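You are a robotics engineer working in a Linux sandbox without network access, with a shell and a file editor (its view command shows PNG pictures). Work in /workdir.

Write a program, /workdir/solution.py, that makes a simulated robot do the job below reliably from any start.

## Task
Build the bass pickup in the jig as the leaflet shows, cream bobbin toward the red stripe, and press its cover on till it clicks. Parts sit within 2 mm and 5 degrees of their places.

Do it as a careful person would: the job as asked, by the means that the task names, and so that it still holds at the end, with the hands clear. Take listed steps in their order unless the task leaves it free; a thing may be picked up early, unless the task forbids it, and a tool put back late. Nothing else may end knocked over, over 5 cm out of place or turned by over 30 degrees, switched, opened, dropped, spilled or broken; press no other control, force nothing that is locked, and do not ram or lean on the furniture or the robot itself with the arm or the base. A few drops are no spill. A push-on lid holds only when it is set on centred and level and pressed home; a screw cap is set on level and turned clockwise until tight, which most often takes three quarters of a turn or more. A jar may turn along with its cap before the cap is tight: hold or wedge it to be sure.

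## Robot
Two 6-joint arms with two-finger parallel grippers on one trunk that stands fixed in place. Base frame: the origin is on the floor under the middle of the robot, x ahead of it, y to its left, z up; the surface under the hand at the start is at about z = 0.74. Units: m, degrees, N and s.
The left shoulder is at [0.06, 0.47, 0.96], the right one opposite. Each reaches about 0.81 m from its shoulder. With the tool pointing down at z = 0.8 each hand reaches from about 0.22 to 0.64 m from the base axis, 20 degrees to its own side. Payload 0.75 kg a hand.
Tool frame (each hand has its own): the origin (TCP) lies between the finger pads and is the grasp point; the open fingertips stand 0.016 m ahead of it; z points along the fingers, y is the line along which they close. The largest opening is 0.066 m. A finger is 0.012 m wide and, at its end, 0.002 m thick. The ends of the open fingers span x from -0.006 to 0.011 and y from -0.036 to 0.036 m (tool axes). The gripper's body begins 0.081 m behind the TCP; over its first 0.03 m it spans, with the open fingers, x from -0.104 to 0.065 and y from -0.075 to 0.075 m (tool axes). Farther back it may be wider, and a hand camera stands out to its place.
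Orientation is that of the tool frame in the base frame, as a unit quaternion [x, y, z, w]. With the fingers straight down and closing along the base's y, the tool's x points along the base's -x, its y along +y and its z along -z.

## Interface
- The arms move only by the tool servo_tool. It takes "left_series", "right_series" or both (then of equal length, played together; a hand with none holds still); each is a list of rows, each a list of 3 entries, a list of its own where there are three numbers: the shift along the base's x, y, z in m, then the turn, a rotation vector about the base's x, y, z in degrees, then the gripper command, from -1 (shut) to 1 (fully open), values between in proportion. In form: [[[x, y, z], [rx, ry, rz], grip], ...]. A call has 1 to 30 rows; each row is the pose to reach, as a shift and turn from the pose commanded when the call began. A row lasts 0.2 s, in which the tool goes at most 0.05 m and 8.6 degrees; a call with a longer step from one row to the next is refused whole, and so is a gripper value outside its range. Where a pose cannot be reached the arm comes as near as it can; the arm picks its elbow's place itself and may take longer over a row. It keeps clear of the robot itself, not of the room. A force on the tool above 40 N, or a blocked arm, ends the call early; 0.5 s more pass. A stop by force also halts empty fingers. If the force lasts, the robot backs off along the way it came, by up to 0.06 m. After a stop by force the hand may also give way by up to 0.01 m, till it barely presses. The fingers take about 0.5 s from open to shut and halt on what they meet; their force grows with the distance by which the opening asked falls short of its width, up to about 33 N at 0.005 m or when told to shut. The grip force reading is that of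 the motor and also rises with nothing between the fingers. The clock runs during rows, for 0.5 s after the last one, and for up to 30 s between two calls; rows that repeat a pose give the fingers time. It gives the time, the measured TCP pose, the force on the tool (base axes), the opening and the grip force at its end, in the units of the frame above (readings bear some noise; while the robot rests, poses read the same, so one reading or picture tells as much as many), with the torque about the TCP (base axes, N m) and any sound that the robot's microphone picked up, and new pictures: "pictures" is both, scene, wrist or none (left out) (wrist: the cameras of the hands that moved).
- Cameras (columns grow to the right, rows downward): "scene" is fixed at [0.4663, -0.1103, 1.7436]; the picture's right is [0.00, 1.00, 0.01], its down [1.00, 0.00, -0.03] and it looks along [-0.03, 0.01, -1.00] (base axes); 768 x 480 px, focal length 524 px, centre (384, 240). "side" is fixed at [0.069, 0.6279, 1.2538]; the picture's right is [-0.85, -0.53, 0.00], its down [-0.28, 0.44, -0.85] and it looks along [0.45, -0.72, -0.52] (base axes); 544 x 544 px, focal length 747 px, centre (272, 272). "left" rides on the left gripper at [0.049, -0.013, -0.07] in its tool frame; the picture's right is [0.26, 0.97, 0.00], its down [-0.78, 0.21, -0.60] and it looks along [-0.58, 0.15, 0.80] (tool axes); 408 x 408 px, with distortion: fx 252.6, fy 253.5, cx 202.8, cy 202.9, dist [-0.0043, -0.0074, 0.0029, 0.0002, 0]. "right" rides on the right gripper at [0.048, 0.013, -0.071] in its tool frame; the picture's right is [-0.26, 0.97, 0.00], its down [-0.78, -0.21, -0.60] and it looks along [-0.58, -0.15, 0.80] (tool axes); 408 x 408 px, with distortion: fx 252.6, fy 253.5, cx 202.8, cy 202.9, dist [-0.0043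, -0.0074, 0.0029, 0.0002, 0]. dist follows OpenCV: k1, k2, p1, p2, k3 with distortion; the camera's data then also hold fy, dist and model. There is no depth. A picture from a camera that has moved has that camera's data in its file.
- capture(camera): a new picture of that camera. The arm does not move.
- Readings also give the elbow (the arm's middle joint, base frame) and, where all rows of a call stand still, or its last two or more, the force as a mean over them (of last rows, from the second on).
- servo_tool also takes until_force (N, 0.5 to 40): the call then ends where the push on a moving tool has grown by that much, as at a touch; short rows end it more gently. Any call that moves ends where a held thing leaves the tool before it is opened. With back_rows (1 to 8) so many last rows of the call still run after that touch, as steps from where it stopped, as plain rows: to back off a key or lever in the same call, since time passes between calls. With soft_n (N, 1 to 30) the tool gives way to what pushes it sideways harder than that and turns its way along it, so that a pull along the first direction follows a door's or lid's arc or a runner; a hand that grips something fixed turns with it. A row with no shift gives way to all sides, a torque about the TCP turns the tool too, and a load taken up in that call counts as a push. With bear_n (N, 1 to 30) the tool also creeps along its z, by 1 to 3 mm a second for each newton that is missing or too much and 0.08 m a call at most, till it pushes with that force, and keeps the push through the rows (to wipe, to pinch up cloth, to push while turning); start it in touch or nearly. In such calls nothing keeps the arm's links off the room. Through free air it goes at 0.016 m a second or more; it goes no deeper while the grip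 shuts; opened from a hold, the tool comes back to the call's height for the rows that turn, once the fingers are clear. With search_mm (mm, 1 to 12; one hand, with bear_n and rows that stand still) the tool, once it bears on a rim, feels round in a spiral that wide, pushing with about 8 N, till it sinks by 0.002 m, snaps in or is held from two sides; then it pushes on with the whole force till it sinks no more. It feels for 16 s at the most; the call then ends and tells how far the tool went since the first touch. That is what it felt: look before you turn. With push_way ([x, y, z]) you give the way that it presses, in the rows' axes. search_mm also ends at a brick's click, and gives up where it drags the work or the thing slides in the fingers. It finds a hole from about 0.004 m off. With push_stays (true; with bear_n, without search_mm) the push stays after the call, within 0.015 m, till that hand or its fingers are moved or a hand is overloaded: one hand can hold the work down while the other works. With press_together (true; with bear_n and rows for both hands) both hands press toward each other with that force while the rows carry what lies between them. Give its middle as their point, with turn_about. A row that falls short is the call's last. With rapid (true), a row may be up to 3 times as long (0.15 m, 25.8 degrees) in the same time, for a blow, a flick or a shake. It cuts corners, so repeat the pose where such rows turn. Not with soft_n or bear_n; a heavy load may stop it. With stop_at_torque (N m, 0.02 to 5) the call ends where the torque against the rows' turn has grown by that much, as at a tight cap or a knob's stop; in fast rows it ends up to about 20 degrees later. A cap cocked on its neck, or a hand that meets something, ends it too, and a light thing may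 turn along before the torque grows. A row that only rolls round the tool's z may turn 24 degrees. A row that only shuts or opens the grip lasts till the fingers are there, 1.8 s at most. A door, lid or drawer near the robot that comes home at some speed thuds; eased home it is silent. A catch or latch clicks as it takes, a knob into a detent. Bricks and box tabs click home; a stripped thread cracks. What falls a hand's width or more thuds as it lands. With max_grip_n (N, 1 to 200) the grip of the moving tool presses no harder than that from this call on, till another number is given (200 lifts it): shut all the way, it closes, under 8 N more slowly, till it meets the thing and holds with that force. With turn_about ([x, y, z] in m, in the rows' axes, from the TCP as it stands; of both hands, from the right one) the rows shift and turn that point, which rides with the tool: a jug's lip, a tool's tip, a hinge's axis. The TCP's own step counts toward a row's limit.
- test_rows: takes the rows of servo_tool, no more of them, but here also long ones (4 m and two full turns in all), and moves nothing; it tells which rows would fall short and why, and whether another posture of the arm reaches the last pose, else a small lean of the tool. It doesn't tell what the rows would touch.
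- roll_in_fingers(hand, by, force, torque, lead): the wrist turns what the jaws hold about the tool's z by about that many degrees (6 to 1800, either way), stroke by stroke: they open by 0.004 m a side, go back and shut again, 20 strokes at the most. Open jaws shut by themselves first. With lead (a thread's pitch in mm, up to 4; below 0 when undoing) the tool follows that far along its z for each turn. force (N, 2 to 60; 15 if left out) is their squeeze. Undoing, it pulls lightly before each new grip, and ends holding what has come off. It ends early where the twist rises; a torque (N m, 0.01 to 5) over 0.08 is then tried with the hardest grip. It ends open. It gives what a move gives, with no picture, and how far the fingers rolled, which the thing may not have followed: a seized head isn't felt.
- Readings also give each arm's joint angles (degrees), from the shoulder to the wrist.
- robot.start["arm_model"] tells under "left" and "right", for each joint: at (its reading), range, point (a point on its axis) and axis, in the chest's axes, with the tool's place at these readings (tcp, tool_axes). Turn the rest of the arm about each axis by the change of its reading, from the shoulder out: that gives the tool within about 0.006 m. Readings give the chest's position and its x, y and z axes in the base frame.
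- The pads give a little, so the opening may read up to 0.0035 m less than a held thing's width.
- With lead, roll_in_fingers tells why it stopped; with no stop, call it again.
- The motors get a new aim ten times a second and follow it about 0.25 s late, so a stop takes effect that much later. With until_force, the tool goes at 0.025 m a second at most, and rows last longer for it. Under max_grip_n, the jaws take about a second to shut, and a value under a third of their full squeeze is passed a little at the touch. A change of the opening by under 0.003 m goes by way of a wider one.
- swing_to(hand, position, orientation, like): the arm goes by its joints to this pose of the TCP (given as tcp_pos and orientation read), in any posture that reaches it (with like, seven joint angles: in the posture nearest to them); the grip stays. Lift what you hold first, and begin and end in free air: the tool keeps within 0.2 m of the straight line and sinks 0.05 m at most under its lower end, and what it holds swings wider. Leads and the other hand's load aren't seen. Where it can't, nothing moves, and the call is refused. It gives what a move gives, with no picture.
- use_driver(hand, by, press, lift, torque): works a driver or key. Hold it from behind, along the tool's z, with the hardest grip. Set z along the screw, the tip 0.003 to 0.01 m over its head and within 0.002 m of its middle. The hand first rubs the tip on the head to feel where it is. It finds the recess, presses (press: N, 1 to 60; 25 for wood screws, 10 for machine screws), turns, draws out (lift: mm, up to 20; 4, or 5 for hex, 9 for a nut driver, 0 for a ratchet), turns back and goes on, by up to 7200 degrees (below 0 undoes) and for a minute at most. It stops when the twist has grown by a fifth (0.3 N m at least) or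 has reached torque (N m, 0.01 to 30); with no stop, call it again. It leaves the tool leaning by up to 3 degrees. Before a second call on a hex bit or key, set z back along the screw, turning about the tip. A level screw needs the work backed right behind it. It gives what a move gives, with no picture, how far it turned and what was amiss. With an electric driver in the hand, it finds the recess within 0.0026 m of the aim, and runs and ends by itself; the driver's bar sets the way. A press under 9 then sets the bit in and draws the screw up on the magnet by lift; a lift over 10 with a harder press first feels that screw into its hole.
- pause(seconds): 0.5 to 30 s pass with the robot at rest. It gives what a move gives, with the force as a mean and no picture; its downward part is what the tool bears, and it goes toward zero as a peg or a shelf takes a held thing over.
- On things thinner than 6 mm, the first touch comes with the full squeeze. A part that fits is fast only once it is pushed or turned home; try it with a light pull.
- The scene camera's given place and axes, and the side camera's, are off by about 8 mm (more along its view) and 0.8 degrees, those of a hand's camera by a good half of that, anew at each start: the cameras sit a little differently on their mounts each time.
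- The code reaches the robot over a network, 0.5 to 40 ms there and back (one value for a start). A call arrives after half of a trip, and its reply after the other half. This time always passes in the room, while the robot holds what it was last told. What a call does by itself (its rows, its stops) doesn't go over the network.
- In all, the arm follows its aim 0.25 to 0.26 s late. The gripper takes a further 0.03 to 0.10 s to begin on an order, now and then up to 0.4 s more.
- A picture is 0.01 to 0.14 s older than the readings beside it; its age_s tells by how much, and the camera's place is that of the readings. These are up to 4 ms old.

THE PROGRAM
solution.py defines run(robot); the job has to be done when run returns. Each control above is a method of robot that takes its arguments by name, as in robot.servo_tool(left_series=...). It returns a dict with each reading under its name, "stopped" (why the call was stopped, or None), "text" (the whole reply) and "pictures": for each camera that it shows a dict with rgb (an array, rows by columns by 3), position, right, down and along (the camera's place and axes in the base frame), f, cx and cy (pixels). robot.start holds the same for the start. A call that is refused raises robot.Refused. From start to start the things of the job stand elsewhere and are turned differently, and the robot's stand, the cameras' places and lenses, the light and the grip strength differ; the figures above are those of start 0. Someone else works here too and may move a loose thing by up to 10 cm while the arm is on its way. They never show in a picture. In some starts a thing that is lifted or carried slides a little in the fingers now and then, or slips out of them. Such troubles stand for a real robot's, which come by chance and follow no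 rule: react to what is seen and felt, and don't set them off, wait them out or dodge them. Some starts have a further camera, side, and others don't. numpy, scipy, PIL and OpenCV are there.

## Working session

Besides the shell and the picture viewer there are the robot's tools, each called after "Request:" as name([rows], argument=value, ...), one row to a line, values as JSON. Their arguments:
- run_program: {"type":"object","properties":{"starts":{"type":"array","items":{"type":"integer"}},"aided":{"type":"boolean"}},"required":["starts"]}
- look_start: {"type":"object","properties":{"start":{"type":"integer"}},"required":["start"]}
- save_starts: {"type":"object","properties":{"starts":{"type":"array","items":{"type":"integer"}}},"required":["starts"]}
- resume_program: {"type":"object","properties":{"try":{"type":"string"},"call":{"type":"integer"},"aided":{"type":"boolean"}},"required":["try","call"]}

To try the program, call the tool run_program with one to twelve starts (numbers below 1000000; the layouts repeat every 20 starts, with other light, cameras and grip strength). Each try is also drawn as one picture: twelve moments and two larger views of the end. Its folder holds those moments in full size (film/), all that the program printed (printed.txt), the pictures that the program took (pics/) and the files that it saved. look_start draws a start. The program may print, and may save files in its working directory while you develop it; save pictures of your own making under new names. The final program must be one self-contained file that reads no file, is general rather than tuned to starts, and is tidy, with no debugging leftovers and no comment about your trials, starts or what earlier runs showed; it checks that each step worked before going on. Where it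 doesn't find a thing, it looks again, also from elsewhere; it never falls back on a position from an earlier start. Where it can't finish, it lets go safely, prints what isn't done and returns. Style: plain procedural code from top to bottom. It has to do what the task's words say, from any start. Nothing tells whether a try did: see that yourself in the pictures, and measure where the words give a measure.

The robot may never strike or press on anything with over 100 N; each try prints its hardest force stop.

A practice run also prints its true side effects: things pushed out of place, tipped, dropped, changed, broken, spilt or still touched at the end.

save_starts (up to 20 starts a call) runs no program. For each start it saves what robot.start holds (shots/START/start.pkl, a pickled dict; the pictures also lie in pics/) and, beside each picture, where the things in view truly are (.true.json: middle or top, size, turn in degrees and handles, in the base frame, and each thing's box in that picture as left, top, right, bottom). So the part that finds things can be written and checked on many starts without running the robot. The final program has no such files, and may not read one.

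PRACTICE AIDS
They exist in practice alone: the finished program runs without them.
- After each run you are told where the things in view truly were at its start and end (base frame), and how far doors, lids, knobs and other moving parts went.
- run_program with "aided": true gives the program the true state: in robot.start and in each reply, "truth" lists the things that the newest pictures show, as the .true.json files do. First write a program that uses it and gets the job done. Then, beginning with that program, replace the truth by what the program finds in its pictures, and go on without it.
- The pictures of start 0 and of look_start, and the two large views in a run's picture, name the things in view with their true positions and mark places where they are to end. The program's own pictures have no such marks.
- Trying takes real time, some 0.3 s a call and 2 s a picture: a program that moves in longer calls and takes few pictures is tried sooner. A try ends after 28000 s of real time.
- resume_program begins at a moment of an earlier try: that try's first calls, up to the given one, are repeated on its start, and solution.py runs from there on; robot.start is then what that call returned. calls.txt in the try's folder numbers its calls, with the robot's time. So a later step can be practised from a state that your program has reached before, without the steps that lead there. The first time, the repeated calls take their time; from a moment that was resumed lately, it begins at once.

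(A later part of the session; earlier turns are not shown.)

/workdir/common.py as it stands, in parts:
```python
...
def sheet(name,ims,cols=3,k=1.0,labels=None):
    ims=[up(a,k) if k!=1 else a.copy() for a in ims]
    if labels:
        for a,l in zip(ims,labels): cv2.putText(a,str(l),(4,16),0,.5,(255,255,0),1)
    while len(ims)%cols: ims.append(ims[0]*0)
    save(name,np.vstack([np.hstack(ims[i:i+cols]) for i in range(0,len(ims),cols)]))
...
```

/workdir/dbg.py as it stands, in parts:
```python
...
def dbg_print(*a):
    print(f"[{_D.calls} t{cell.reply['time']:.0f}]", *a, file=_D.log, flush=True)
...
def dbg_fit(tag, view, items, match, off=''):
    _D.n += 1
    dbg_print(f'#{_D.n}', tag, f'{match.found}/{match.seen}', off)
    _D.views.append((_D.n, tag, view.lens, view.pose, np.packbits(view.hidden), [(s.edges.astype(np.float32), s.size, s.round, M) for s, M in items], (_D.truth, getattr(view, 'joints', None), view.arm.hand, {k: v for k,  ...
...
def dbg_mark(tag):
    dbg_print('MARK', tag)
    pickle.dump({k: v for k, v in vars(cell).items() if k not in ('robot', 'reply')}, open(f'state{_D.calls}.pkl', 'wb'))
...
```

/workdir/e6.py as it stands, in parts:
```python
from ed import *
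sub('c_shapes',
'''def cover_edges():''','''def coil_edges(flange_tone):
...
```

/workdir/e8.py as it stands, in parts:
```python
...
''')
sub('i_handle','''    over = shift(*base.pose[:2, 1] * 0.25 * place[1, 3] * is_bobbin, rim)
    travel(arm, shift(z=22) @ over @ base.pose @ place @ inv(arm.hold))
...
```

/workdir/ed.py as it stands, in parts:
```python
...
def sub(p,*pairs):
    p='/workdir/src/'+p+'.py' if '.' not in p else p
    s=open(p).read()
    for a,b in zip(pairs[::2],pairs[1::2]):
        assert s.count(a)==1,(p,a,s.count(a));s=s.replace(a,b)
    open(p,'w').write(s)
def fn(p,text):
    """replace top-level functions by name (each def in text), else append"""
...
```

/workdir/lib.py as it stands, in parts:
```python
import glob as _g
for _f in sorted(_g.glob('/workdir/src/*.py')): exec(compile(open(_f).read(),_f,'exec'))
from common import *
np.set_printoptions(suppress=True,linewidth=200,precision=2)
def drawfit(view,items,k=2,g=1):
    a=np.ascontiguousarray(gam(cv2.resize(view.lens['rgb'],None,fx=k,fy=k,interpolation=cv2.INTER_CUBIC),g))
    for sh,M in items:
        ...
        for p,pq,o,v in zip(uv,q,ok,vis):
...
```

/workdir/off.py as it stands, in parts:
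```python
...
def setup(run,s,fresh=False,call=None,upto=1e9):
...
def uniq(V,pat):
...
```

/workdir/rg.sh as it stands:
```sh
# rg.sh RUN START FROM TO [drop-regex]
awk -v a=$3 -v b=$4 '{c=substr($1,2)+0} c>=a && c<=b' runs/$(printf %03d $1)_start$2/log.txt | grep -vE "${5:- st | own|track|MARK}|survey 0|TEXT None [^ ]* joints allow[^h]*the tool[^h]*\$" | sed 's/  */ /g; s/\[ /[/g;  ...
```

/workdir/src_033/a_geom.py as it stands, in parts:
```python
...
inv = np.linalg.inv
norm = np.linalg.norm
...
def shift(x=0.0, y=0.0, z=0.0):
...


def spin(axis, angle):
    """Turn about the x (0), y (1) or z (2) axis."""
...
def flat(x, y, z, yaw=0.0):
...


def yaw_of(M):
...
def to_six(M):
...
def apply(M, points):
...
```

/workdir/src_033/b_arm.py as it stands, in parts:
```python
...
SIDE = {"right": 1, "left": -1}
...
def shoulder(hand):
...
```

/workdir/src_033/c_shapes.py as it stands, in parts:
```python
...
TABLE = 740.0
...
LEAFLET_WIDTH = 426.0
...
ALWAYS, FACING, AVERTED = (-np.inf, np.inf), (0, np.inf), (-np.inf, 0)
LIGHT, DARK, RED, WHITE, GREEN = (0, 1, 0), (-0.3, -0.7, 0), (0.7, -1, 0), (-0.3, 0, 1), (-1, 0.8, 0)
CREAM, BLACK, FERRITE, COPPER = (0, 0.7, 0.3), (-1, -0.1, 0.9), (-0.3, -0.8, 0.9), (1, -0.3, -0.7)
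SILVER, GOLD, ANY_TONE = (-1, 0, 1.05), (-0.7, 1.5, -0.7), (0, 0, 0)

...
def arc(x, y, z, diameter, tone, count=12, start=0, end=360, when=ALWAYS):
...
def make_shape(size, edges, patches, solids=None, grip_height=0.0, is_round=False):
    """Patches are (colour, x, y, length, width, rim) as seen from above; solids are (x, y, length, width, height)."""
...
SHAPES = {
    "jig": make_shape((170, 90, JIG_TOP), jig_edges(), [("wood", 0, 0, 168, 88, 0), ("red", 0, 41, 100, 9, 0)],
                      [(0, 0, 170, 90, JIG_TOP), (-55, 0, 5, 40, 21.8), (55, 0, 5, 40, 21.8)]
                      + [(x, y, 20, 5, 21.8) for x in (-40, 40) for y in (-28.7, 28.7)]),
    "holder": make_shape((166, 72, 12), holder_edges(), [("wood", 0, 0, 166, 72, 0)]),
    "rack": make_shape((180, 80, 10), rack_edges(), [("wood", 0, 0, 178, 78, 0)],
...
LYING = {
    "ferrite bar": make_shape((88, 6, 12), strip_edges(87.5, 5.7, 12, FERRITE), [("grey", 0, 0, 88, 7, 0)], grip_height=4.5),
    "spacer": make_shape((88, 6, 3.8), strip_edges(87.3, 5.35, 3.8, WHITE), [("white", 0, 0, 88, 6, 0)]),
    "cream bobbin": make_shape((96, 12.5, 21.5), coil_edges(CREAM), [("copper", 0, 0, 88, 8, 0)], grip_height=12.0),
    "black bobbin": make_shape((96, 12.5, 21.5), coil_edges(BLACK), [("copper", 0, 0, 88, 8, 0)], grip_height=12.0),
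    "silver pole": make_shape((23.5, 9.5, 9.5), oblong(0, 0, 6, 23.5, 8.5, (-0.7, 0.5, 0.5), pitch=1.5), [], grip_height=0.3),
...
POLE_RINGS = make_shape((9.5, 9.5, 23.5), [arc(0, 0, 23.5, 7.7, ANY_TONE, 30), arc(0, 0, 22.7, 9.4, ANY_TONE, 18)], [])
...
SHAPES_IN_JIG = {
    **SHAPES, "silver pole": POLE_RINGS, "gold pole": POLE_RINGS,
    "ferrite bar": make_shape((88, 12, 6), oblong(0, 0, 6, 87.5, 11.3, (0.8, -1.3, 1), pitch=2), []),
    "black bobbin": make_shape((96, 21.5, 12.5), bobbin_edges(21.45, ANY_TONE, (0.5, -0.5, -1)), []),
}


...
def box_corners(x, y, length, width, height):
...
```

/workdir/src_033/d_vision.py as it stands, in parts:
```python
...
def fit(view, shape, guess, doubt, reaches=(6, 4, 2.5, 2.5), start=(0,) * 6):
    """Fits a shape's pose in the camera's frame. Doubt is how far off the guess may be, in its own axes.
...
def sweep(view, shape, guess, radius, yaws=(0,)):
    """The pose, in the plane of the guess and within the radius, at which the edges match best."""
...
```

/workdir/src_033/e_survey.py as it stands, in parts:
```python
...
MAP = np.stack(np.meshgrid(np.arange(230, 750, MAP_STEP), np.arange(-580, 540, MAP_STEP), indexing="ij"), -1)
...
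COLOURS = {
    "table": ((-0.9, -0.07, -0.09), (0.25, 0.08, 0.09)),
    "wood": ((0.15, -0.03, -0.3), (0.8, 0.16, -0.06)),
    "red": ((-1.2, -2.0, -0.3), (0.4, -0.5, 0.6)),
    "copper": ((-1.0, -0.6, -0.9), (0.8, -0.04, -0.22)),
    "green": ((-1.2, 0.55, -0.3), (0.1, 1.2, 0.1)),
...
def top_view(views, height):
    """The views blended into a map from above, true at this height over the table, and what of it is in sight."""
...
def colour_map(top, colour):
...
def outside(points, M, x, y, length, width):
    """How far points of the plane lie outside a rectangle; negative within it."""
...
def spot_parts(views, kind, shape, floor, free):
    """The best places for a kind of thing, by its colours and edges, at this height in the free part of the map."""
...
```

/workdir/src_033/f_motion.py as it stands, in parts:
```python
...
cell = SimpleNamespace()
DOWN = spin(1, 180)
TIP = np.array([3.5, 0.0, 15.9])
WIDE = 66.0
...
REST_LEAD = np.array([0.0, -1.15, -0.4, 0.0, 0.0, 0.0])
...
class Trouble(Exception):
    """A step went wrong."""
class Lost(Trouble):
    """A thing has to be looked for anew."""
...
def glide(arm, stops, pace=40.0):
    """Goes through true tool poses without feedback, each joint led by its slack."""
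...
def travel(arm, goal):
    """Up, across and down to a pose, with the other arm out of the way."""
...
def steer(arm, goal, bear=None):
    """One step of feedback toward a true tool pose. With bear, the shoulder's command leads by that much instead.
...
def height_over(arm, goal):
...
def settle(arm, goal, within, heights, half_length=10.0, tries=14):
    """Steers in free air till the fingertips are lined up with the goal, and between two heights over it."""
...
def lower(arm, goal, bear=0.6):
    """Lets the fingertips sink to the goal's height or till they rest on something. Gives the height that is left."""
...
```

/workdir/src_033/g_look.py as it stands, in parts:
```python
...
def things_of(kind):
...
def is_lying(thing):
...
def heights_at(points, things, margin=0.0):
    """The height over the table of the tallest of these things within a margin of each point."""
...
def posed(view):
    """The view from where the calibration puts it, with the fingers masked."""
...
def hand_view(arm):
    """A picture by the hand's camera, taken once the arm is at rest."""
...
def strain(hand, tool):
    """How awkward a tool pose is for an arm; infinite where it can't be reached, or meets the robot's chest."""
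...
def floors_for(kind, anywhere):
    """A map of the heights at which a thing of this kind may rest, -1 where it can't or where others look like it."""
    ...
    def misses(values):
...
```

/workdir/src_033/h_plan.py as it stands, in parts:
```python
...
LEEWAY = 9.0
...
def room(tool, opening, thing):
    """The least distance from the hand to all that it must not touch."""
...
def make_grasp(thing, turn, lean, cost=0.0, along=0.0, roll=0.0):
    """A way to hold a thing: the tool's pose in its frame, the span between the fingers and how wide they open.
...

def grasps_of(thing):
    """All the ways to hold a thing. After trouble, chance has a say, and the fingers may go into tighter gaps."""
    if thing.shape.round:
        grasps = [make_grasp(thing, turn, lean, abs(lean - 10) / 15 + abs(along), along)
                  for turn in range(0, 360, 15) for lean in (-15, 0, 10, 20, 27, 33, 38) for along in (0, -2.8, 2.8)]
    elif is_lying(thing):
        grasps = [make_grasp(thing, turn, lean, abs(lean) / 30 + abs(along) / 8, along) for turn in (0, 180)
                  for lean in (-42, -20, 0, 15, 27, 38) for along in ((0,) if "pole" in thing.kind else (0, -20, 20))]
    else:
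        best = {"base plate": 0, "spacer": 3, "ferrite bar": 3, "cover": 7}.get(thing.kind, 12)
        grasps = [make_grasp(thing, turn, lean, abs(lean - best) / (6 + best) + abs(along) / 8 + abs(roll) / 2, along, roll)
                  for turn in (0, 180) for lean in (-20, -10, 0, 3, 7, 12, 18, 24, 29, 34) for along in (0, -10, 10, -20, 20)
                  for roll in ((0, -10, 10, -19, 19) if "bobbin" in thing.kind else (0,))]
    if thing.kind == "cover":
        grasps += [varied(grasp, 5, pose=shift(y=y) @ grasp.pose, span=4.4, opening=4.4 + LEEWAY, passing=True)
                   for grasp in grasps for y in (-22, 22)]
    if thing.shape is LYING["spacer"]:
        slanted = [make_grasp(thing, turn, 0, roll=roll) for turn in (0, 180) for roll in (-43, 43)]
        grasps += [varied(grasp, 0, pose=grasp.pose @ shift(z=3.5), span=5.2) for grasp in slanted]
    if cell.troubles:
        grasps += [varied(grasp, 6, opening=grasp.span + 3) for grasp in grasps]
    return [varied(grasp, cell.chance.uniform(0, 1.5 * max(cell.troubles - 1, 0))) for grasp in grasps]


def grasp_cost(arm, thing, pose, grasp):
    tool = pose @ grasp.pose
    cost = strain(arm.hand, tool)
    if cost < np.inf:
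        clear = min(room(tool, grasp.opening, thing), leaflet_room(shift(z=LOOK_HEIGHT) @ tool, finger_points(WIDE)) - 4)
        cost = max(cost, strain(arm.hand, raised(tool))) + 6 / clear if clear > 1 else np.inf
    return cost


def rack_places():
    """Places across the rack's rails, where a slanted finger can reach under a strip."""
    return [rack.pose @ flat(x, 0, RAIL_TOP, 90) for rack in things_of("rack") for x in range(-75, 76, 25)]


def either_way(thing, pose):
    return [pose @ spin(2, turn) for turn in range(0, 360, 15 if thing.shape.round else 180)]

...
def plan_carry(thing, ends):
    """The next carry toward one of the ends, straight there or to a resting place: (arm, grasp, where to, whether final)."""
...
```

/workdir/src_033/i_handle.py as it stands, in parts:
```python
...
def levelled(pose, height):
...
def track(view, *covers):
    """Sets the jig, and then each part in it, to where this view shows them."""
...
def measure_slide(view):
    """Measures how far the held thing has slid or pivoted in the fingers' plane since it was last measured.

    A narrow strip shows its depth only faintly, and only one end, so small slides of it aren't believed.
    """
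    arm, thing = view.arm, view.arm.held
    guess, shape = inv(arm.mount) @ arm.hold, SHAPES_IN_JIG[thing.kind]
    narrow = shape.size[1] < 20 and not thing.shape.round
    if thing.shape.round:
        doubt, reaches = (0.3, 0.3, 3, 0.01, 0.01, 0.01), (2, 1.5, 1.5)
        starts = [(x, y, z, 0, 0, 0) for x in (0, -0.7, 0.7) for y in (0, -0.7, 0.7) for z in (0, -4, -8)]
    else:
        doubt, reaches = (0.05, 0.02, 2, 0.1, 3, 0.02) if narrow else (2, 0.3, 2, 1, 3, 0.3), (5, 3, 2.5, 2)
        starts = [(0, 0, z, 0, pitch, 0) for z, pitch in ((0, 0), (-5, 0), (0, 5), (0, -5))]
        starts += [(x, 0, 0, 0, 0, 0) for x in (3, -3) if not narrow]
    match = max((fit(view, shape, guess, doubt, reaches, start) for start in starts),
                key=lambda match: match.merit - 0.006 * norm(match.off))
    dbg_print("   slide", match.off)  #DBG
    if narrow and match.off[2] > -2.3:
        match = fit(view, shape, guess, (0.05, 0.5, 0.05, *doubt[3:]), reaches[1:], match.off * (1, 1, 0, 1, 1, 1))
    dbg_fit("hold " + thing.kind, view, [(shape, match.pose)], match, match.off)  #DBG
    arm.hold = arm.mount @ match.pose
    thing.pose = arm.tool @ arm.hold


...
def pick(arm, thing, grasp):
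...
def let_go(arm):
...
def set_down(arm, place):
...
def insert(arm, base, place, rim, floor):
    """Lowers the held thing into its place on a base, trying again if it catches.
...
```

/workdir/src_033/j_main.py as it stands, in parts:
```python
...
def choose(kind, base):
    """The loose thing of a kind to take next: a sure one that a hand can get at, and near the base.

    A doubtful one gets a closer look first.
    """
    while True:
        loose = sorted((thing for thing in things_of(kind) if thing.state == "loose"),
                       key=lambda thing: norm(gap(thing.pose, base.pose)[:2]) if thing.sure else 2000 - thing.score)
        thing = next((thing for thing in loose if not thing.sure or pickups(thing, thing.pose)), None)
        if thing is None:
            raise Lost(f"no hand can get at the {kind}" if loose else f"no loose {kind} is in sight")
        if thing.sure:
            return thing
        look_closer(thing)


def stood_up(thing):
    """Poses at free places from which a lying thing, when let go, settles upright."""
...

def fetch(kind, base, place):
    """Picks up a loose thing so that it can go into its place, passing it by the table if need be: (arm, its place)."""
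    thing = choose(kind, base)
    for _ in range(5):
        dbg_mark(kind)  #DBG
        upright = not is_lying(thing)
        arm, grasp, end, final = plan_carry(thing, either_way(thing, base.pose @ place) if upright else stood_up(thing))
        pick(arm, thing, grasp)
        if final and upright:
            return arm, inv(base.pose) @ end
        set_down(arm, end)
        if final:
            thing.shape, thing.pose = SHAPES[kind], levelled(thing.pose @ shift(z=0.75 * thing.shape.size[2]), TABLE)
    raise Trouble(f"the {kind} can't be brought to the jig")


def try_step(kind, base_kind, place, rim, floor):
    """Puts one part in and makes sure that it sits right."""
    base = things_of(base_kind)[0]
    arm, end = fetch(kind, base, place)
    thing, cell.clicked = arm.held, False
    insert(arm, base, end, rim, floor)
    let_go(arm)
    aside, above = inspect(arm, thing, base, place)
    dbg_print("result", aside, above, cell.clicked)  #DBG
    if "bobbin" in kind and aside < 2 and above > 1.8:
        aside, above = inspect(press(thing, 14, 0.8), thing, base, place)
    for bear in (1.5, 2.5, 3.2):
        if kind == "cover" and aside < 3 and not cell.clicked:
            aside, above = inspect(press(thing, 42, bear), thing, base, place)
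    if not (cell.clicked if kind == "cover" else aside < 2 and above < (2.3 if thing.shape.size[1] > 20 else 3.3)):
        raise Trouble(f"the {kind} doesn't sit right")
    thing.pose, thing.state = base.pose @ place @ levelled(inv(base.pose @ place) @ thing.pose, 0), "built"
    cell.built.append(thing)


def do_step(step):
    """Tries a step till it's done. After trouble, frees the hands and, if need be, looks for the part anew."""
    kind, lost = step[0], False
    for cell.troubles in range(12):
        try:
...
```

```bash
cd /workdir && cat > e9.py <<'E'
from ed import *
sub('c_shapes','''    **SHAPES, "silver pole": POLE_RINGS, "gold pole": POLE_RINGS,
''','''    **SHAPES,
    "silver pole": make_shape((9.5, 9.5, 23.5), [arc(0, 0, 22.6, 9, LIGHT, 30)], [], is_round=True),
    "gold pole": make_shape((9.5, 9.5, 23.5), [arc(0, 0, 23.3, 9, WARM, 30, when=AVERTED),
                                               arc(0, 0, 19, 9.7, WARM, 30, when=FACING)], [], is_round=True),
''','SILVER, GOLD, ANY_TONE = (-1, 0, 1.05), (-0.7, 1.5, -0.7), (0, 0, 0)','SILVER, GOLD, WARM, ANY_TONE = (-1, 0, 1.05), (-0.7, 1.5, -0.7), (1, 0, -1), (0, 0, 0)')
sub('i_handle','''arm.hold, SHAPES_IN_JIG[thing.kind]
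    narrow''','''arm.hold, POLE_RINGS if thing.shape.round else SHAPES_IN_JIG[thing.kind]
    narrow''')
fn('i_handle','''
def overlook(arm, point, leans, turns):
    """A view with the open fingertips at a point, by the first of these turns and leans that the hand can take."""
    arm.opening, yaw = WIDE, yaw_of(arm.tool @ spin(2, 90)) - 90
    tools = [flat(*point, yaw + turn) @ spin(1, lean) @ DOWN @ shift(*-TIP) for turn in turns for lean in leans]
    tools = [tool for tool in tools if strain(arm.hand, tool) < np.inf and room(tool, WIDE, None) > 5]
    glide(arm, tools[:1] or [arm.tool], 15)
    return hand_view(arm)


def inspect(arm, thing, base, place, turns=(0,)):
    """Measures a part that should be in its place on a base.

    Gives how far off its corners are, sideways and upward; both are infinite if it doesn't show there.
    """
    leans = (0, 8, 15, 38) if thing.shape.round else (24, 30, 17, 36, 10, 0)
    view = overlook(arm, apply(base.pose @ place, (0, 0, thing.shape.size[2] + 25)), leans, turns)
    thing.pose = base.pose @ place
    track(view, thing)
    guess, shape = inv(view.pose) @ base.pose @ place, SHAPES_IN_JIG[thing.kind]
    if shape.round:
        match = fit(view, shape, guess, (0.4, 0.4, 2, 0.01, 0.01, 0.01), (5, 3, 2))
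    else:
        doubt = (2, 2, 2, 1.5 if shape.size[1] > 20 else 0.1, 1.5, 2)
        match = max((fit(view, shape, start, doubt) for start in (
            guess, sweep(view, shape, guess @ shift(z=3), 6, np.linspace(-6, 6, 7)))), key=merit)
    dbg_fit("seated " + thing.kind, view, [(shape, match.pose)], match, to_six(inv(guess) @ match.pose))  #DBG
    if match.share < 0.4:
        return np.inf, np.inf
    thing.pose = view.pose @ match.pose
    corners = box_corners(0, 0, *shape.size)
    off = apply(inv(guess) @ match.pose, corners) - corners
    return norm(off[:, :2], axis=1).max(), off[:, 2].max()


def press(thing, opening, bear, way=None):
    """Bears down on a thing with both fingertips, this far apart, and drags it if a way is given. Gives the arm that did."""
    top = thing.pose @ shift(z=thing.shape.solids[0][4] - thing.shape.grip_height)
    stances = [(0, 0), (180, 0)] + [(turn, along) for turn in (90, 270) for along in (0, -5, 5) if way is not None]
    ways = [(strain(hand, goal) + abs(lean) / 3 + abs(along), arm, goal) for hand, arm in cell.arms.items()
            for turn, along in stances for lean in (0, 5, -5, 10, -10, 20, -20, 30)
            for goal in [top @ make_grasp(thing, turn, lean, along=along).pose] if room(goal, opening, thing) > 1.5]
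    cost, arm, goal = min(ways, key=lambda way: way[0], default=(np.inf, None, None))
    if cost == np.inf:
        raise Lost(f"no hand can press on the {thing.kind}")
    arm.opening = opening
    travel(arm, shift(z=12) @ goal)
    settle(arm, goal, 0.6, (1.5, 6))
    lower(arm, shift(z=-20) @ goal, bear)
    dbg_print("pressed", height_over(arm, goal))  #DBG
    for share in [] if way is None else np.linspace(0.1, 1, 10):
        steer(arm, shift(*share * way, height_over(arm, goal)) @ goal, bear)
    steer(arm, arm.tool, REST_LEAD[1])
    glide(arm, [shift(z=25) @ arm.tool], 5)
    return arm


def drag_clear(thing):
    """Drags a thing that no grasp can get at toward where there is more room."""
    ways = np.array([25 * spin(2, turn)[:2, 0] for turn in range(0, 360, 20)])
    press(thing, 1, 0.3, ways[free_room(thing, thing.pose[:2, 3] + ways, yaw_of(thing.pose)).argmax()])
''')
fn('h_plan','''
def grasps_of(thing):
    """All the ways to hold a thing. After trouble, chance has a say, and the fingers may go into tighter gaps."""
    length = thing.shape.size[0]
    if thing.shape.round:
        grasps = [make_grasp(thing, turn, lean, abs(lean - 10) / 15 + abs(along), along)
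                  for turn in range(0, 360, 15) for lean in (-15, 0, 10, 20, 27, 33, 38) for along in (0, -2.8, 2.8)]
    elif is_lying(thing):
        grasps = [make_grasp(thing, turn, lean, abs(lean) / 30 + abs(along) / 8, along) for turn in (0, 180)
                  for lean in (-42, -20, 0, 15, 27, 38) for along in ((0,) if "pole" in thing.kind else (0, -20, 20))]
    else:
        best = {"base plate": 0, "spacer": 3, "ferrite bar": 3, "cover": 7}.get(thing.kind, 12)
        grasps = [make_grasp(thing, turn, lean, abs(lean - best) / (6 + best) + abs(along) / 8 + abs(roll) / 2, along, roll)
                  for turn in (0, 180) for lean in (-20, -10, 0, 3, 7, 12, 18, 24, 29, 34) for along in (0, -10, 10, -20, 20)
                  for roll in ((0, -10, 10, -19, 19) if "bobbin" in thing.kind else (0,))]
    if thing.kind == "cover":
        grasps += [passing(grasp, 4.4, shift(y=y)) for grasp in grasps for y in (-22, 22)]
    if thing.shape is LYING["spacer"]:
        slanted = [make_grasp(thing, turn, 0, roll=roll) for turn in (0, 180) for roll in (-43, 43)]
        grasps += [varied(grasp, 0, pose=grasp.pose @ shift(z=3.5), span=5.2) for grasp in slanted]
    if is_lying(thing) and "pole" in thing.kind:
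        grasps += [passing(make_grasp(thing, turn, lean, abs(along), along), length)
                   for turn in (90, 270) for lean in (-25, 0, 20, 35) for along in (0, -2.5, 2.5, -4.5, 4.5)]
    if not thing.shape.round:
        grasps += [passing(make_grasp(thing, turn, lean, 10 * abs(share), share * length), thing.shape.size[1])
                   for turn in (0, 180) for lean in (-20, 0, 20, 34) for share in (-0.33, 0.33, -0.44, 0.44)]
    if cell.troubles:
        grasps += [varied(grasp, 6, opening=grasp.span + 3) for grasp in grasps]
    return [varied(grasp, cell.chance.uniform(0, 1.5 * max(cell.troubles - 1, 0))) for grasp in grasps]


def varied(grasp, cost, **changes):
    return SimpleNamespace(**{**vars(grasp), "cost": grasp.cost + cost, **changes})


def passing(grasp, span, offset=shift()):
    """A grasp that only serves to take a thing to a resting place."""
    return varied(grasp, 5, pose=offset @ grasp.pose, span=span, opening=span + LEEWAY, passing=True)


def best_carry(thing, ways, ends):
    """The cheapest of these pickups that can take a thing to one of the ends: (cost, arm, grasp, end)."""
    best = (np.inf, None, None, None)
    for cost, arm, grasp in ways:
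        for end in ends if cost < best[0] else []:
            if cost + strain(arm.hand, end @ grasp.pose) < best[0]:
                best = min(best, (cost + grasp_cost(arm, thing, end, grasp), arm, grasp, end), key=lambda way: way[0])
    return best


def free_room(thing, spots, yaw):
    """How much free table there would be around a thing at each of these spots."""
    length, width, _ = thing.shape.size
    rim = np.array([(x, y, 0) for x in np.linspace(-length / 2, length / 2, 9) for y in (-width / 2, 0, width / 2)])
    points = spots[:, None] + apply(spin(2, yaw), rim)[:, :2]
    margins = [points[..., 0] - cell.front - 25, points[..., 1] - cell.sides[0] - 10, cell.sides[1] - 10 - points[..., 1],
               outside(points, cell.leaflet, 100, 0, 200, LEAFLET_WIDTH)]
    margins += [outside(points, other.pose, 0, 0, *other.shape.size[:2]) for other in cell.things if other is not thing]
    return np.min(margins, (0, 2))


def resting_places(thing, count):
    """Unlike free places on the table, first those that are roomy and that both arms reach."""
    spots = MAP[30:130:5, ::5][cell.ground[30:130:5, ::5]]
    farthest = np.max([norm(spots - shoulder(hand)[:2], axis=1) for hand in SIDE], 0)
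    places = [(40 / min(clear, 45) + np.clip(far - 560, 0, 150) / 25, *spot, yaw)
              for yaw in ((0,) if thing.shape.round else range(0, 180, 30))
              for spot, far, clear in zip(spots, farthest, free_room(thing, spots, yaw)) if clear > 8]
    chosen = []
    for _, *place in sorted(places):
        if len(chosen) < count and all(norm(np.subtract(place, other)) > 25 for other in chosen):
            chosen.append(place)
    return [flat(x, y, TABLE, yaw) for x, y, yaw in chosen]
''')
sub('j_main','''        if thing is None:
            raise Lost(''','''        if thing is None:
            if loose and cell.troubles > 1:
                cell.misses.append((loose[0].shape, loose[0].pose[:3, 3]))
                drag_clear(loose[0])
            raise Lost(''')
fn('j_main','''
def fetch(kind, base, place):
    """Picks up a loose thing so that it can go into its place, passing it by the table if need be: (arm, its place)."""
    thing = choose(kind, base)
    for _ in range(5):
        dbg_mark(kind)  #DBG
        upright = not is_lying(thing)
        arm, grasp, end, final = plan_carry(thing, either_way(thing, base.pose @ place) if upright else stood_up(thing))
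        pick(arm, thing, grasp)
        if final and upright:
            return arm, inv(base.pose) @ end
        set_down(arm, end)
        if final:
            thing.shape, thing.pose = SHAPES[kind], levelled(thing.pose @ shift(z=0.75 * thing.shape.size[2]), TABLE)
    raise Trouble(f"the {kind} can't be brought to the jig")


def sits_right(thing, aside, above):
    return cell.clicked if thing.kind == "cover" else aside < 2 and above < (2.3 if thing.shape.size[1] > 20 else 3.3)


def try_step(kind, base_kind, place, rim, floor):
    """Puts one part in and makes sure that it sits right, in doubt by a second look from another side."""
    base = things_of(base_kind)[0]
    arm, end = fetch(kind, base, place)
    thing, cell.clicked = arm.held, False
    insert(arm, base, end, rim, floor)
    let_go(arm)
    aside, above = inspect(arm, thing, base, place)
    dbg_print("result", aside, above, cell.clicked)  #DBG
    if "bobbin" in kind and aside < 2 and above > 1.8:
        arm = press(thing, 14, 0.8)
        aside, above = inspect(arm, thing, base, place)
    for bear in (1.5, 2.5, 3.2):
        if kind == "cover" and aside < 3 and not cell.clicked:
            arm = press(thing, 42, bear)
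            aside, above = inspect(arm, thing, base, place)
    if not sits_right(thing, aside, above):
        aside, above = inspect(arm, thing, base, place, (35, -35, 15, -15))
        dbg_print("result", aside, above, cell.clicked)  #DBG
    if aside == np.inf and not sits_right(thing, aside, above):
        raise Lost(f"the {kind} doesn't show in its place")
    if not sits_right(thing, aside, above):
        raise Trouble(f"the {kind} doesn't sit right")
    thing.pose, thing.state = base.pose @ place @ levelled(inv(base.pose @ place) @ thing.pose, 0), "built"
    cell.built.append(thing)
''')
E
cat ed.py | head -20; python e9.py; sed -n 140,239p src/g_look.py; W=400 ./rg.sh 32 79 0 80 ' st |MARK|own|track|spotted|fing|cal' | tail -2
```

```text
import re
def sub(p,*pairs):
    p='/workdir/src/'+p+'.py' if '.' not in p else p
    s=open(p).read()
    for a,b in zip(pairs[::2],pairs[1::2]):
        assert s.count(a)==1,(p,a,s.count(a));s=s.replace(a,b)
    open(p,'w').write(s)
def fn(p,text):
    """replace top-level functions by name (each def in text), else append"""
    p='/workdir/src/'+p+'.py' if '.' not in p else p
    s=open(p).read();last=None
    for part in re.split(r'\n\n\n(?=def )',text.strip('\n')):
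        name=re.match(r'def (\w+)',part).group(1);m=re.search(r'^def '+name+r'\(.*?(?=\n\n\n|\n?\Z)',s,re.S|re.M)
        if m: s=s[:m.start()]+part+s[m.end():];last=m.start()+len(part)
        elif last: s=s[:last]+'\n\n\n'+part+s[last:];last+=3+len(part)
        else: s=s.rstrip('\n')+'\n\n\n'+part+'\n\n\n'
    open(p,'w').write(s)
def rm(p,*names):
    p='/workdir/src/'+p+'.py';s=open(p).read()
    for name in names:

def find_fingers(arm, views):
    """Sets the camera's place on the hand by the open fingers' outline."""
    fingers, mounts = finger_shape(WIDE), []
    for view in views:
        view.hidden[:] = 0
        guesses = [sweep(view, fingers, inv(arm.mount) @ shift(z=z), 12) for z in (-10, -5, 0, 5, 10)]
        match = max((fit(view, fingers, guess, (6, 6, 6, 0.6, 0.6, 0.6), (10, 6, 4, 2.5)) for guess in guesses),
                    key=lambda match: match.found)
        dbg_fit("fingers", view, [(fingers, match.pose)], match)  #DBG
        if match.share > 0.6:
            mounts.append(to_six(inv(match.pose)))
    if not mounts:
        raise Trouble(f"the {arm.hand} hand's camera doesn't show the fingers")
    arm.mount = from_six(np.median(mounts, 0))


def sight_marks(views, marks, radius):
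    """Each mark that a view shows well, as (view, mark, its pose in the camera's frame, the root of its weight).

    The holder also matches fairly when one hole off, and the jig's faint edges tell little from afar.
    """
    sightings = []
    for view in map(posed, views):
        for mark in marks:
            guess = inv(view.pose) @ mark.pose
            distance = norm(guess[:3, 3])
            if in_sight(view, pixels(view, apply(guess, mark.shape.edges[:, :3]))).mean() < 0.6 or distance > 430:
                continue
            guess = sweep(view, mark.shape, guess, radius, np.linspace(-radius, radius, 7) / 6)
            match = max((fit(view, mark.shape, guess @ shift(HOLDER_PITCH * i), (20, 20, 20, 6, 6, 6), (8, 6, 4, 3, 2.5, 2))
                         for i in ((0, -1, 1) if mark.kind == "holder" else (0,))), key=merit)
            dbg_fit("cal", view, [(mark.shape, match.pose)], match)  #DBG
            if match.share > 0.72 and match.found > 75:
                spread = match.spread * (25 if mark.kind == "jig" and distance > 250 else 1)
                spread += np.diag(np.square([0.2, 0.2, 0.2, 0.05, 0.05, 0.05]))
                sightings.append((view, mark, match.pose, np.linalg.cholesky(inv(spread)).T))
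    return sightings


def solve_calibration(sightings, marks):
    """Fits both arms' joint offsets, and the marks' places, to all that the hands' cameras saw of the marks."""
    arms = list(cell.arms.values())
    places = [flat(*mark.pose[:2, 3], TABLE, yaw_of(mark.pose)) for mark in marks]
    doubt = np.r_[[0.7, 0.4, 0.4, 3, 3, 3, 7, 4, 3] * len(arms), [30, 30, 5] * len(marks)]

    def misses(values):
        for arm, own in zip(arms, values[:18].reshape(2, 9)):
            arm.offsets, arm.base = own[:6], own[6:]
        for mark, place, (x, y, yaw) in zip(marks, places, values[18:].reshape(-1, 3)):
            mark.pose = place @ flat(x, y, 0, yaw)
        return np.concatenate([values / doubt] + [
            root @ to_six(inv(true_pose(view.arm, view.joints) @ view.arm.mount @ seen) @ mark.pose)
            for view, mark, seen, root in sightings])

    values = np.zeros(len(doubt))
    for loss in ("soft_l1", "cauchy"):
        values = least_squares(misses, values, loss=loss, f_scale=3.0, x_scale=doubt, ftol=1e-4).x
    misses(values)
    for arm in arms:
        arm.tool = true_pose(arm, arm.joints)


def close_views(arm, marks, views):
    """Views of the marks from postures as unlike as can be."""
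    used, taken = [view.joints for view in views if view.arm is arm], []
    for mark in marks * 2:
        poses = vantages(arm, mark.pose[:3, 3], 190) or vantages(arm, mark.pose[:3, 3], 280)
        if poses:
            travel(arm, max(poses, key=lambda tool: norm((joints_for(arm.hand, tool) - used) * (1, 2, 1, 1, 1.5, 0.4), axis=1).min()))
            used.append(arm.joints)
            taken.append(hand_view(arm))
    return taken


def calibrate():
    """Calibrates both arms on the large things that lie flat on the table. Gives the views that it took."""
    views = overviews()
    for arm in cell.arms.values():
        find_fingers(arm, [view for view in views if view.arm is arm])
    survey([[posed(view)] for view in views], ("jig", "holder", "cover"))
    marks = list(cell.things)
    if not things_of("jig"):
        raise Trouble("the jig isn't in sight")
    solve_calibration(sight_marks(views, marks, 55), marks)
    spot_surroundings([posed(view) for view in views])
    for arm in sorted(cell.arms.values(), key=lambda arm: arm.parked):
        views += close_views(arm, marks, views)
    for radius in (35, 10):
        sightings = sight_marks(views, marks, radius)
        solve_calibration(sightings, marks)
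    dbg_cal(sightings, marks)  #DBG
    left, right = ([mark.kind for view, mark, *_ in sightings if view.arm is arm] for arm in cell.arms.values())
    if min(len(left), len(right)) < 3 or not set(left) & set(right):
        raise Trouble("the arms couldn't be calibrated")
    for mark in things_of("jig") + things_of("holder"):
        mark.state = "fixed"
    return [posed(view) for view in views]


79 survey cove0(553,-264,91):0.94 rack-0(393,-222,152):0.50 base14(344,-196,62):0.84 crea0(482,236,95):0.87 spac14(456,-256,62):0.97 spac14(429,-241,62):0.97 ferr14(399,-225,62):0.92 blac0(379,3,96):0.79 silv-0(577,225,-0):0.94 silv-0(506,130,0):0.94 silv0(545,157,0):0.93 silv-0(496,51,-0):0.91 silv-0(323,-37,-0):0.91 gold-0(621,214,0):0.95 gold-0(514,95,0):0.94 gold-0(352,295,-0):0.92 gold-0(399,
79 plan base plate 4.1 right [5. 0 16. 0 7. 0.] [478. -41. 758. 0 0 -90.] True
```

```bash
cd /workdir && cat src/e_survey.py; grep -h " survey cove" runs/03[023]_start*/log.txt | grep -o "rack[^ ]*" | tr '\n' ' '
```

```text
# ---------------------------------------------------------------- finding things anywhere on the table

MAP_STEP = 2.0
MAP = np.stack(np.meshgrid(np.arange(230, 750, MAP_STEP), np.arange(-580, 540, MAP_STEP), indexing="ij"), -1)

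# Ranges of (brightness, green over red, blue over green), as logarithms against the table's colour.
COLOURS = {
    "table": ((-0.9, -0.07, -0.09), (0.25, 0.08, 0.09)),
    "wood": ((0.15, -0.03, -0.3), (0.8, 0.16, -0.06)),
    "red": ((-1.2, -2.0, -0.3), (0.4, -0.5, 0.6)),
    "copper": ((-1.0, -0.6, -0.9), (0.8, -0.04, -0.22)),
    "green": ((-1.2, 0.55, -0.3), (0.1, 1.2, 0.1)),
    "grey": ((-1.6, 0.14, 0.1), (-0.1, 0.4, 0.45)),
    "white": ((0.3, 0.12, 0.06), (1.4, 0.4, 0.4)),
    "cream": ((0.5, 0.15, -0.08), (1.3, 0.35, 0.12)),
    "metal": ((0.15, 0.12, 0.1), (1.5, 0.45, 0.45)),
    "paper": ((0.2, 0.08, -0.05), (1.5, 0.45, 0.45)),
}


def top_view(views, height):
    """The views blended into a map from above, true at this height over the table, and what of it is in sight."""
    total, weights = np.zeros((*MAP.shape[:2], 3)), np.zeros(MAP.shape[:2])
    for view in views:
        aside = norm(MAP - view.pose[:2, 3], axis=2) / (view.pose[2, 3] - TABLE)
        uv = np.zeros(MAP.shape)
        uv[aside < 1.3] = pixels(view, apply(inv(view.pose), np.insert(MAP[aside < 1.3], 2, TABLE + height, 1)))
        seen = in_sight(view, uv)
        logs = np.log(sample(view.image, uv) + 10)
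        brown = seen & (abs(logs[..., 0] - logs[..., 1] - 0.3) < 0.15) & (MAP[..., 0] > 280)
        if brown.sum() > 300:
            weight = seen * np.exp(-(aside / 0.55) ** 2)
            total += (logs - np.median(logs[brown], 0)) * weight[..., None]
            weights += weight
    logs = total / (weights[..., None] + 1e-9)
    return np.dstack([logs.mean(2), logs[..., 1] - logs[..., 0], logs[..., 2] - logs[..., 1]]), weights > 0


def colour_map(top, colour):
    (low, high), (tones, seen) = COLOURS[colour], top
    beyond = np.maximum(np.maximum(low - tones, tones - high), 0) / (0.2, 0.07, 0.07)
    return (np.clip(1 - norm(beyond, axis=2), 0, 1) * seen).astype(np.float32)


def outside(points, M, x, y, length, width):
    """How far points of the plane lie outside a rectangle; negative within it."""
    local = (points - M[:2, 3]) @ spin(2, yaw_of(M))[:2, :2] - (x, y)
    return np.maximum(abs(local[..., 0]) - length / 2, abs(local[..., 1]) - width / 2)


def peaks_of(scores, count, spacing):
    scores, found = scores.copy(), []
    for _ in range(count):
        index = np.unravel_index(scores.argmax(), scores.shape)
        found.append((index, scores[index]))
        scores[norm(MAP - MAP[index], axis=2) < spacing] = -9
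    return found


def patch_scores(shade, yaws, x, y, length, width, rim):
    """For each yaw and place: how far the shade fills a rectangle, or its rim, and not what is around it."""
    ticks = np.arange(-int(length * 0.3 + y / 2) - 6, int(length * 0.3 + y / 2) + 7) * MAP_STEP
    grid, scores = np.stack(np.meshgrid(ticks, ticks, indexing="ij"), -1), []
    for yaw in yaws:
        depth = outside(grid, spin(2, yaw), x, y, length, width)
        depth = np.maximum(depth, -rim - depth) if rim else depth
        within, around = depth < 0, (depth > 2.5) & (depth < 9)
        scores.append(cv2.filter2D(shade, -1, (within / within.sum() - 1.5 * around / around.sum()).astype(np.float32)))
    return np.array(scores)


def confirm(views, shape, pose):
    """The share of a shape's edges that the clearest views show near a pose, and the pose set right by them."""
    def clearness(view):
        M = inv(view.pose) @ pose
        return in_sight(view, pixels(view, apply(M, shape.edges[:, :3]))).mean() ** 2 / norm(M[:3, 3])

    shares = []
    for view in sorted(views, key=clearness, reverse=True)[:3]:
        doubt = (1, 1, 0.1, 0.1, 0.1, 0.5) if shares else (3, 3, 0.1, 0.1, 0.1, 4)
        match = fit(view, shape, inv(view.pose) @ pose, doubt, (4, 3, 2))
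        if not shares or match.seen > len(shape.edges) / 4:
            pose = pose if shares else view.pose @ match.pose
            shares.append(match.share)
    return np.mean(shares), pose


def spot_parts(views, kind, shape, floor, free):
    """The best places for a kind of thing, by its colours and edges, at this height in the free part of the map."""
    yaws = np.arange(0, 360, 6) if kind == "jig" else np.arange(0, 180, 3 if shape.size[1] < 10 else 5)
    top, spotted = top_view(views, floor + shape.size[2]), []
    scores = np.mean([patch_scores(colour_map(top, colour), yaws, *patch) for colour, *patch in shape.patches], 0)
    for index, score in peaks_of(scores.max(0) * free, 3, 22):
        if score > 0.15:
            share, pose = confirm(views, shape, flat(*MAP[index], TABLE + floor, yaws[scores[:, index[0], index[1]].argmax()]))
            spotted.append(SimpleNamespace(kind=kind, shape=shape, pose=pose, state="loose", score=(score + share) / 2))
    return spotted


def spot_poles(views, kind, shape, floor, free):
    """The best places for poles of a metal, by their gleam and edges, at this height in the free part of the map."""
    yaws, spotted = [0] if shape.round else np.arange(0, 180, 15), []
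    tones, seen = top = top_view(views, floor + shape.size[2] - 1)
    bare = (np.maximum(colour_map(top, "table"), floor > 0) * free)[..., None]
    tones = tones - cv2.blur(tones * bare, (21, 21)) / (cv2.blur(bare, (21, 21))[..., None] + 0.01)
    gleam = tones[..., 0] + np.clip(tones[..., 1], -1, 0.2) + np.clip(-0.7 * tones[..., 2], 0, 0.4)
    shade = (np.clip(gleam / 0.3, 0, 1) * np.where(free, 1, 0.15) * seen).astype(np.float32)
    scores = patch_scores(shade, yaws, 0, 0, shape.size[0] - 3, 6, 0)
    for index, score in peaks_of(scores.max(0) * free, 18, 11):
        if score > 0 and (cv2.blur(tones, (5, 5))[index][2] < 0) == (kind == "gold pole"):
            share, pose = confirm(views, shape, flat(*MAP[index], TABLE + floor, yaws[scores[:, index[0], index[1]].argmax()]))
            spotted.append(SimpleNamespace(kind=kind, shape=shape, pose=pose, state="loose", score=(score + share) / 2))
    return spotted


def spot_leaflet(top):
    """The pose of the middle of the standing leaflet's foot."""
    x, y = MAP[:, 0, 0], MAP[0, :, 1]
    paper = cv2.blur(colour_map(top, "paper"), (7, 1)) * (y > cell.sides[0]) * (y < cell.sides[1]) > 0.4
    behind_jig = x > things_of("jig")[0].pose[0, 3] + 55
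    rows = [row for row in np.flatnonzero(behind_jig) if np.ptp(longest_run(paper[row])) > 140]
    if not rows:
        raise Trouble("the leaflet isn't in sight")
    band = paper[rows[0] - 3:rows[0] + 12]
    middle = y[np.convolve(band.sum(0), np.ones(int(LEAFLET_WIDTH / MAP_STEP)), "same").argmax()]
    feet, quarter = x[rows[0] - 3 + band.argmax(0)], LEAFLET_WIDTH / 4
    right, left = (np.median(feet[abs(y - middle - side * quarter) < quarter]) for side in (-1, 1))
    return flat((right + left) / 2 - 3, middle, TABLE, np.degrees((right - left) / (2 * quarter)))


def longest_run(row):
    """Where, in y, the longest run of set cells in a row of the map begins and ends."""
    bounds = np.flatnonzero(np.diff(np.r_[0, row, 0])).reshape(-1, 2)
    return MAP[0, 0, 1] + MAP_STEP * max(bounds, key=np.ptp, default=np.zeros(2))


def spot_surroundings(views):
    """Finds the table's front and sides, the leaflet, and where parts can lie."""
    top = top_view(views, 0)
    x, y = MAP[..., 0], MAP[..., 1]
    table = colour_map(top, "table") > 0.7
    cell.sides = longest_run((table & (x > 330) & (x < 590)).sum(0) > 12)
    cell.front = x[np.argmax(table.sum(1) > 0.7 * table.sum(1).max()), 0]
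    cell.leaflet = spot_leaflet(top)
    back, aside, _ = np.moveaxis(apply(inv(cell.leaflet), np.insert(MAP, 2, TABLE, 2)), 2, 0)
    under_leaflet = (back > -6) & (abs(aside) < LEAFLET_WIDTH / 2 + 3 + 0.3 * back)
    cell.ground = (x > cell.front) & (y > cell.sides[0] + 6) & (y < 500) & ~under_leaflet


rack-0(476,-337,4):0.48 rack-0(484,-316,169):0.47 rack0(402,-389,32):0.70 rack-0(471,-253,173):0.66 rack-0(447,-354,10):0.46 rack0(378,-185,151):0.59 rack-0(454,-274,14):0.72 rack0(392,-256,10):0.70 rack0(371,-279,25):0.75 rack0(381,-155,11):0.69 rack-0(450,-338,178):0.72 rack-0(443,-211,7):0.69 rack-0(420,-252,15):0.41 rack-0(484,-316,169):0.45 rack-0(470,-253,173):0.73 rack0(378,-185,151):0.57 rack0(392,-255,10):0.70 rack0(371,-280,25):0.74 rack-0(443,-210,7):0.71 rack-0(393,-222,152):0.50 rack-0(462,-338,4):0.51 rack-0(452,-292,9):0.48 rack-0(484,-316,169):0.48 rack-0(471,-254,174):0.65 rack0(447,-354,10):0.50 rack0(390,-310,8):0.71 rack-0(453,-274,14):0.73 rack-0(385,-279,158):0.73 rack0(371,-279,25):0.73 rack-0(450,-338,178):0.74 rack-0(464,-347,2):0.73 rack-0(443,-210,7):0.71 
```

```bash
cd /workdir && cat > t66.py <<'E'
from off import *
ims=[]
for run,s in ((32,79),(32,61),(33,84),(33,88)):
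    V=setup(run,s,upto=140);vs=uniq(V,'cal|fingers')
    for v in vs: posed(v)
    top=top_view(vs,10);r=things_of('rack')[0];i,j=np.unravel_index(norm(MAP-r.pose[:2,3],axis=2).argmin(),MAP.shape[:2])
    sl=np.s_[max(i-70,0):max(i-70,0)+140,j-50:j+50]
    im=np.dstack([colour_map(top,c) for c in('wood','green','white')])[sl]
    ims.append(cv2.resize((im*255).astype(np.uint8),None,fx=3,fy=3,interpolation=cv2.INTER_NEAREST))
    cell.things=[t for t in cell.things if t.kind in('jig','holder','cover')]
    print(s,len(vs),[(to_six(t.pose)[[0,1,5]].round(),round(t.score,2)) for t in spot_parts(vs,'rack',SHAPES['rack'],0,floors_for('rack',False)==0)])
sheet('a',ims,4,1,['']*4)
E
rm -f v/a.png; python t66.py
```

```text
79 22 [(array([365.,  76.,  90.]), np.float64(0.22)), (array([413., 123.,   0.]), np.float64(0.16)), (array([315., 125.,  -0.]), np.float64(0.2))]
61 24 [(array([366.,  78.,  90.]), np.float64(0.21)), (array([315., 126.,  -0.]), np.float64(0.19)), (array([415., 126.,  -0.]), np.float64(0.17))]
84 20 [(array([366., -18.,  90.]), np.float64(0.21)), (array([365., 167.,  91.]), np.float64(0.22)), (array([315.,  29.,   0.]), np.float64(0.2))]
88 22 [(array([ 390., -310.,    8.]), np.float64(0.6)), (array([ 365., -311.,    5.]), np.float64(0.44)), (array([ 338., -317.,    8.]), np.float64(0.45))]
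```

View /workdir/v/a.png

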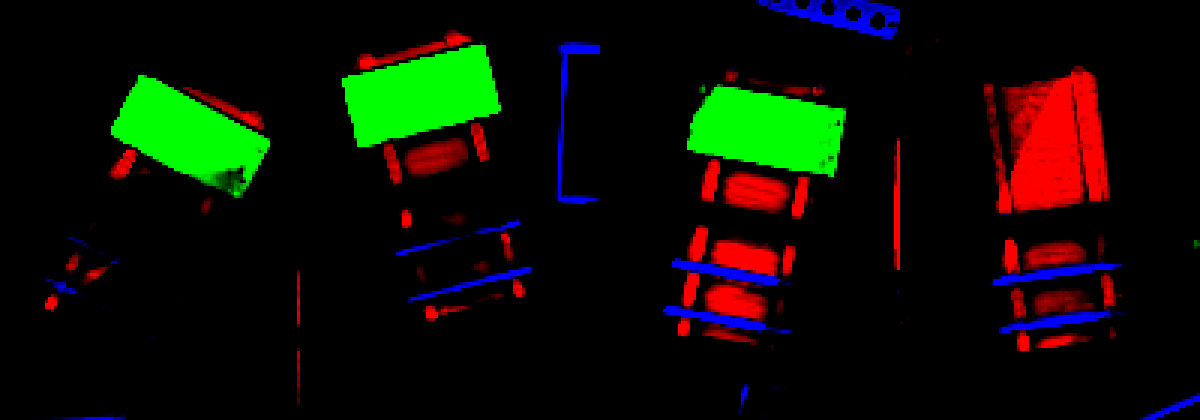

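```bash
cd /workdir && cat > t66.py <<'E'
from off import *
import lib
ims=[];tops={}
for run,s in ((32,79),(32,61),(33,84),(33,88),(33,80),(33,83),(33,87),(33,94),(33,96),(30,49)):
    V=setup(run,s,upto=140);vs=uniq(V,'survey')
    vs=list({v.joints.tobytes():v for v in V.values() if v.tag in('survey','cal','fingers') and v.reply['time']<min(w.reply['time'] for w in V.values() if w.tag.startswith('locate'))}.values())
    for v in vs: posed(v)
    top=top_view(vs,10);r=things_of('rack')[0];i,j=np.unravel_index(norm(MAP-r.pose[:2,3],axis=2).argmin(),MAP.shape[:2])
    sl=np.s_[max(i-70,0):max(i-70,0)+140,j-50:j+50]
    m=(outside(MAP,r.pose,0,0,160,70)<0)&(heights_at(MAP,[t for t in cell.things if t is not r],4)==0)
    print(s,len(vs),np.percentile(top[0][m],[10,50,90],axis=0).T.ravel())
    lib.COLOURS['shaded wood']=((-0.7,-0.06,-0.45),(0.8,0.16,-0.12))
    im=np.dstack([colour_map(top,c) for c in('shaded wood','green','white')])[sl]
    ims.append(cv2.resize((im*255).astype(np.uint8),None,fx=2,fy=2,interpolation=cv2.INTER_NEAREST))
    cell.things=[t for t in cell.things if t.kind in('jig','holder','cover')]
    for c in ('wood','shaded wood'):
        SHAPES['rack'].patches=[(c,0,0,178,78,0)]
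        print('   ',[(*to_six(t.pose)[[0,1,5]].round().tolist(),round(float(t.score),2)) for t in spot_parts(vs,'rack',SHAPES['rack'],0,floors_for('rack',False)==0)])
    del V,vs
sheet('a',ims,5,1,['']*10)
E
rm -f v/a.png; python t66.py
```

```text
79 22 [-0.38 -0.17 -0.    0.1   0.12  0.14 -0.05 -0.    0.02]
    [(365.0, 76.0, 90.0, 0.22), (413.0, 123.0, 0.0, 0.16), (315.0, 125.0, -0.0, 0.2)]
    [(533.0, -47.0, 170.0, 0.12), (532.0, -24.0, 14.0, 0.1)]
61 24 [-0.33 -0.1   0.13  0.01  0.11  0.12 -0.07 -0.03  0.01]
    [(366.0, 78.0, 90.0, 0.21), (315.0, 126.0, -0.0, 0.19), (415.0, 126.0, -0.0, 0.17)]
    []
84 20 [-0.17  0.11  0.28  0.06  0.09  0.1  -0.11 -0.07 -0.05]
    [(366.0, -18.0, 90.0, 0.21), (365.0, 167.0, 91.0, 0.22), (315.0, 29.0, 0.0, 0.2)]
    [(366.0, -18.0, 90.0, 0.2), (414.0, 29.0, 0.0, 0.15), (317.0, 29.0, 0.0, 0.17)]
88 22 [-0.1   0.15  0.46  0.08  0.1   0.11 -0.09 -0.06 -0.02]
    [(390.0, -310.0, 8.0, 0.6), (365.0, -311.0, 5.0, 0.44), (338.0, -317.0, 8.0, 0.45)]
    [(390.0, -310.0, 8.0, 0.46)]
80 24 [-0.03  0.2   0.36  0.08  0.1   0.11 -0.09 -0.06 -0.04]
    [(474.0, -337.0, 4.0, 0.39), (496.0, -336.0, 4.0, 0.39), (440.0, -340.0, 4.0, 0.36)]
    [(430.0, 27.0, 95.0, 0.15), (378.0, 68.0, 5.0, 0.1), (475.0, 77.0, 5.0, 0.11)]
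83 24 [-0.24  0.06  0.25  0.08  0.1   0.12 -0.09 -0.05 -0.02]
    [(365.0, 30.0, 90.0, 0.2), (416.0, 80.0, 0.0, 0.18), (314.0, 79.0, 0.0, 0.19)]
    []
87 20 [-0.24 -0.01  0.21  0.09  0.1   0.13 -0.07 -0.05  0.  ]
    [(414.0, -22.0, 90.0, 0.21), (364.0, 26.0, 0.0, 0.18), (462.0, 24.0, -0.0, 0.16)]
    [(415.0, -24.0, 90.0, 0.15)]
94 22 [-0.18  0.23  0.49  0.07  0.09  0.12 -0.1  -0.07 -0.01]
    [(371.0, -279.0, 25.0, 0.63), (348.0, -290.0, 25.0, 0.55), (330.0, -298.0, 25.0, 0.51)]
    [(371.0, -279.0, 25.0, 0.53), (349.0, -290.0, 25.0, 0.44), (323.0, -302.0, 25.0, 0.39)]
96 20 [-0.14  0.25  0.48  0.08  0.1   0.12 -0.09 -0.06 -0.01]
    [(449.0, -337.0, 174.0, 0.51), (426.0, -337.0, 178.0, 0.54), (397.0, -336.0, 178.0, 0.49)]
    [(416.0, -19.0, 84.0, 0.13), (450.0, -339.0, 177.0, 0.39), (366.0, 23.0, 0.0, 0.15)]
49 20 [-0.2   0.09  0.28  0.1   0.11  0.13 -0.05 -0.02  0.01]
    [(365.0, 360.0, 90.0, 0.21), (314.0, 311.0, -0.0, 0.2), (412.0, 311.0, -0.0, 0.17)]
    []
```

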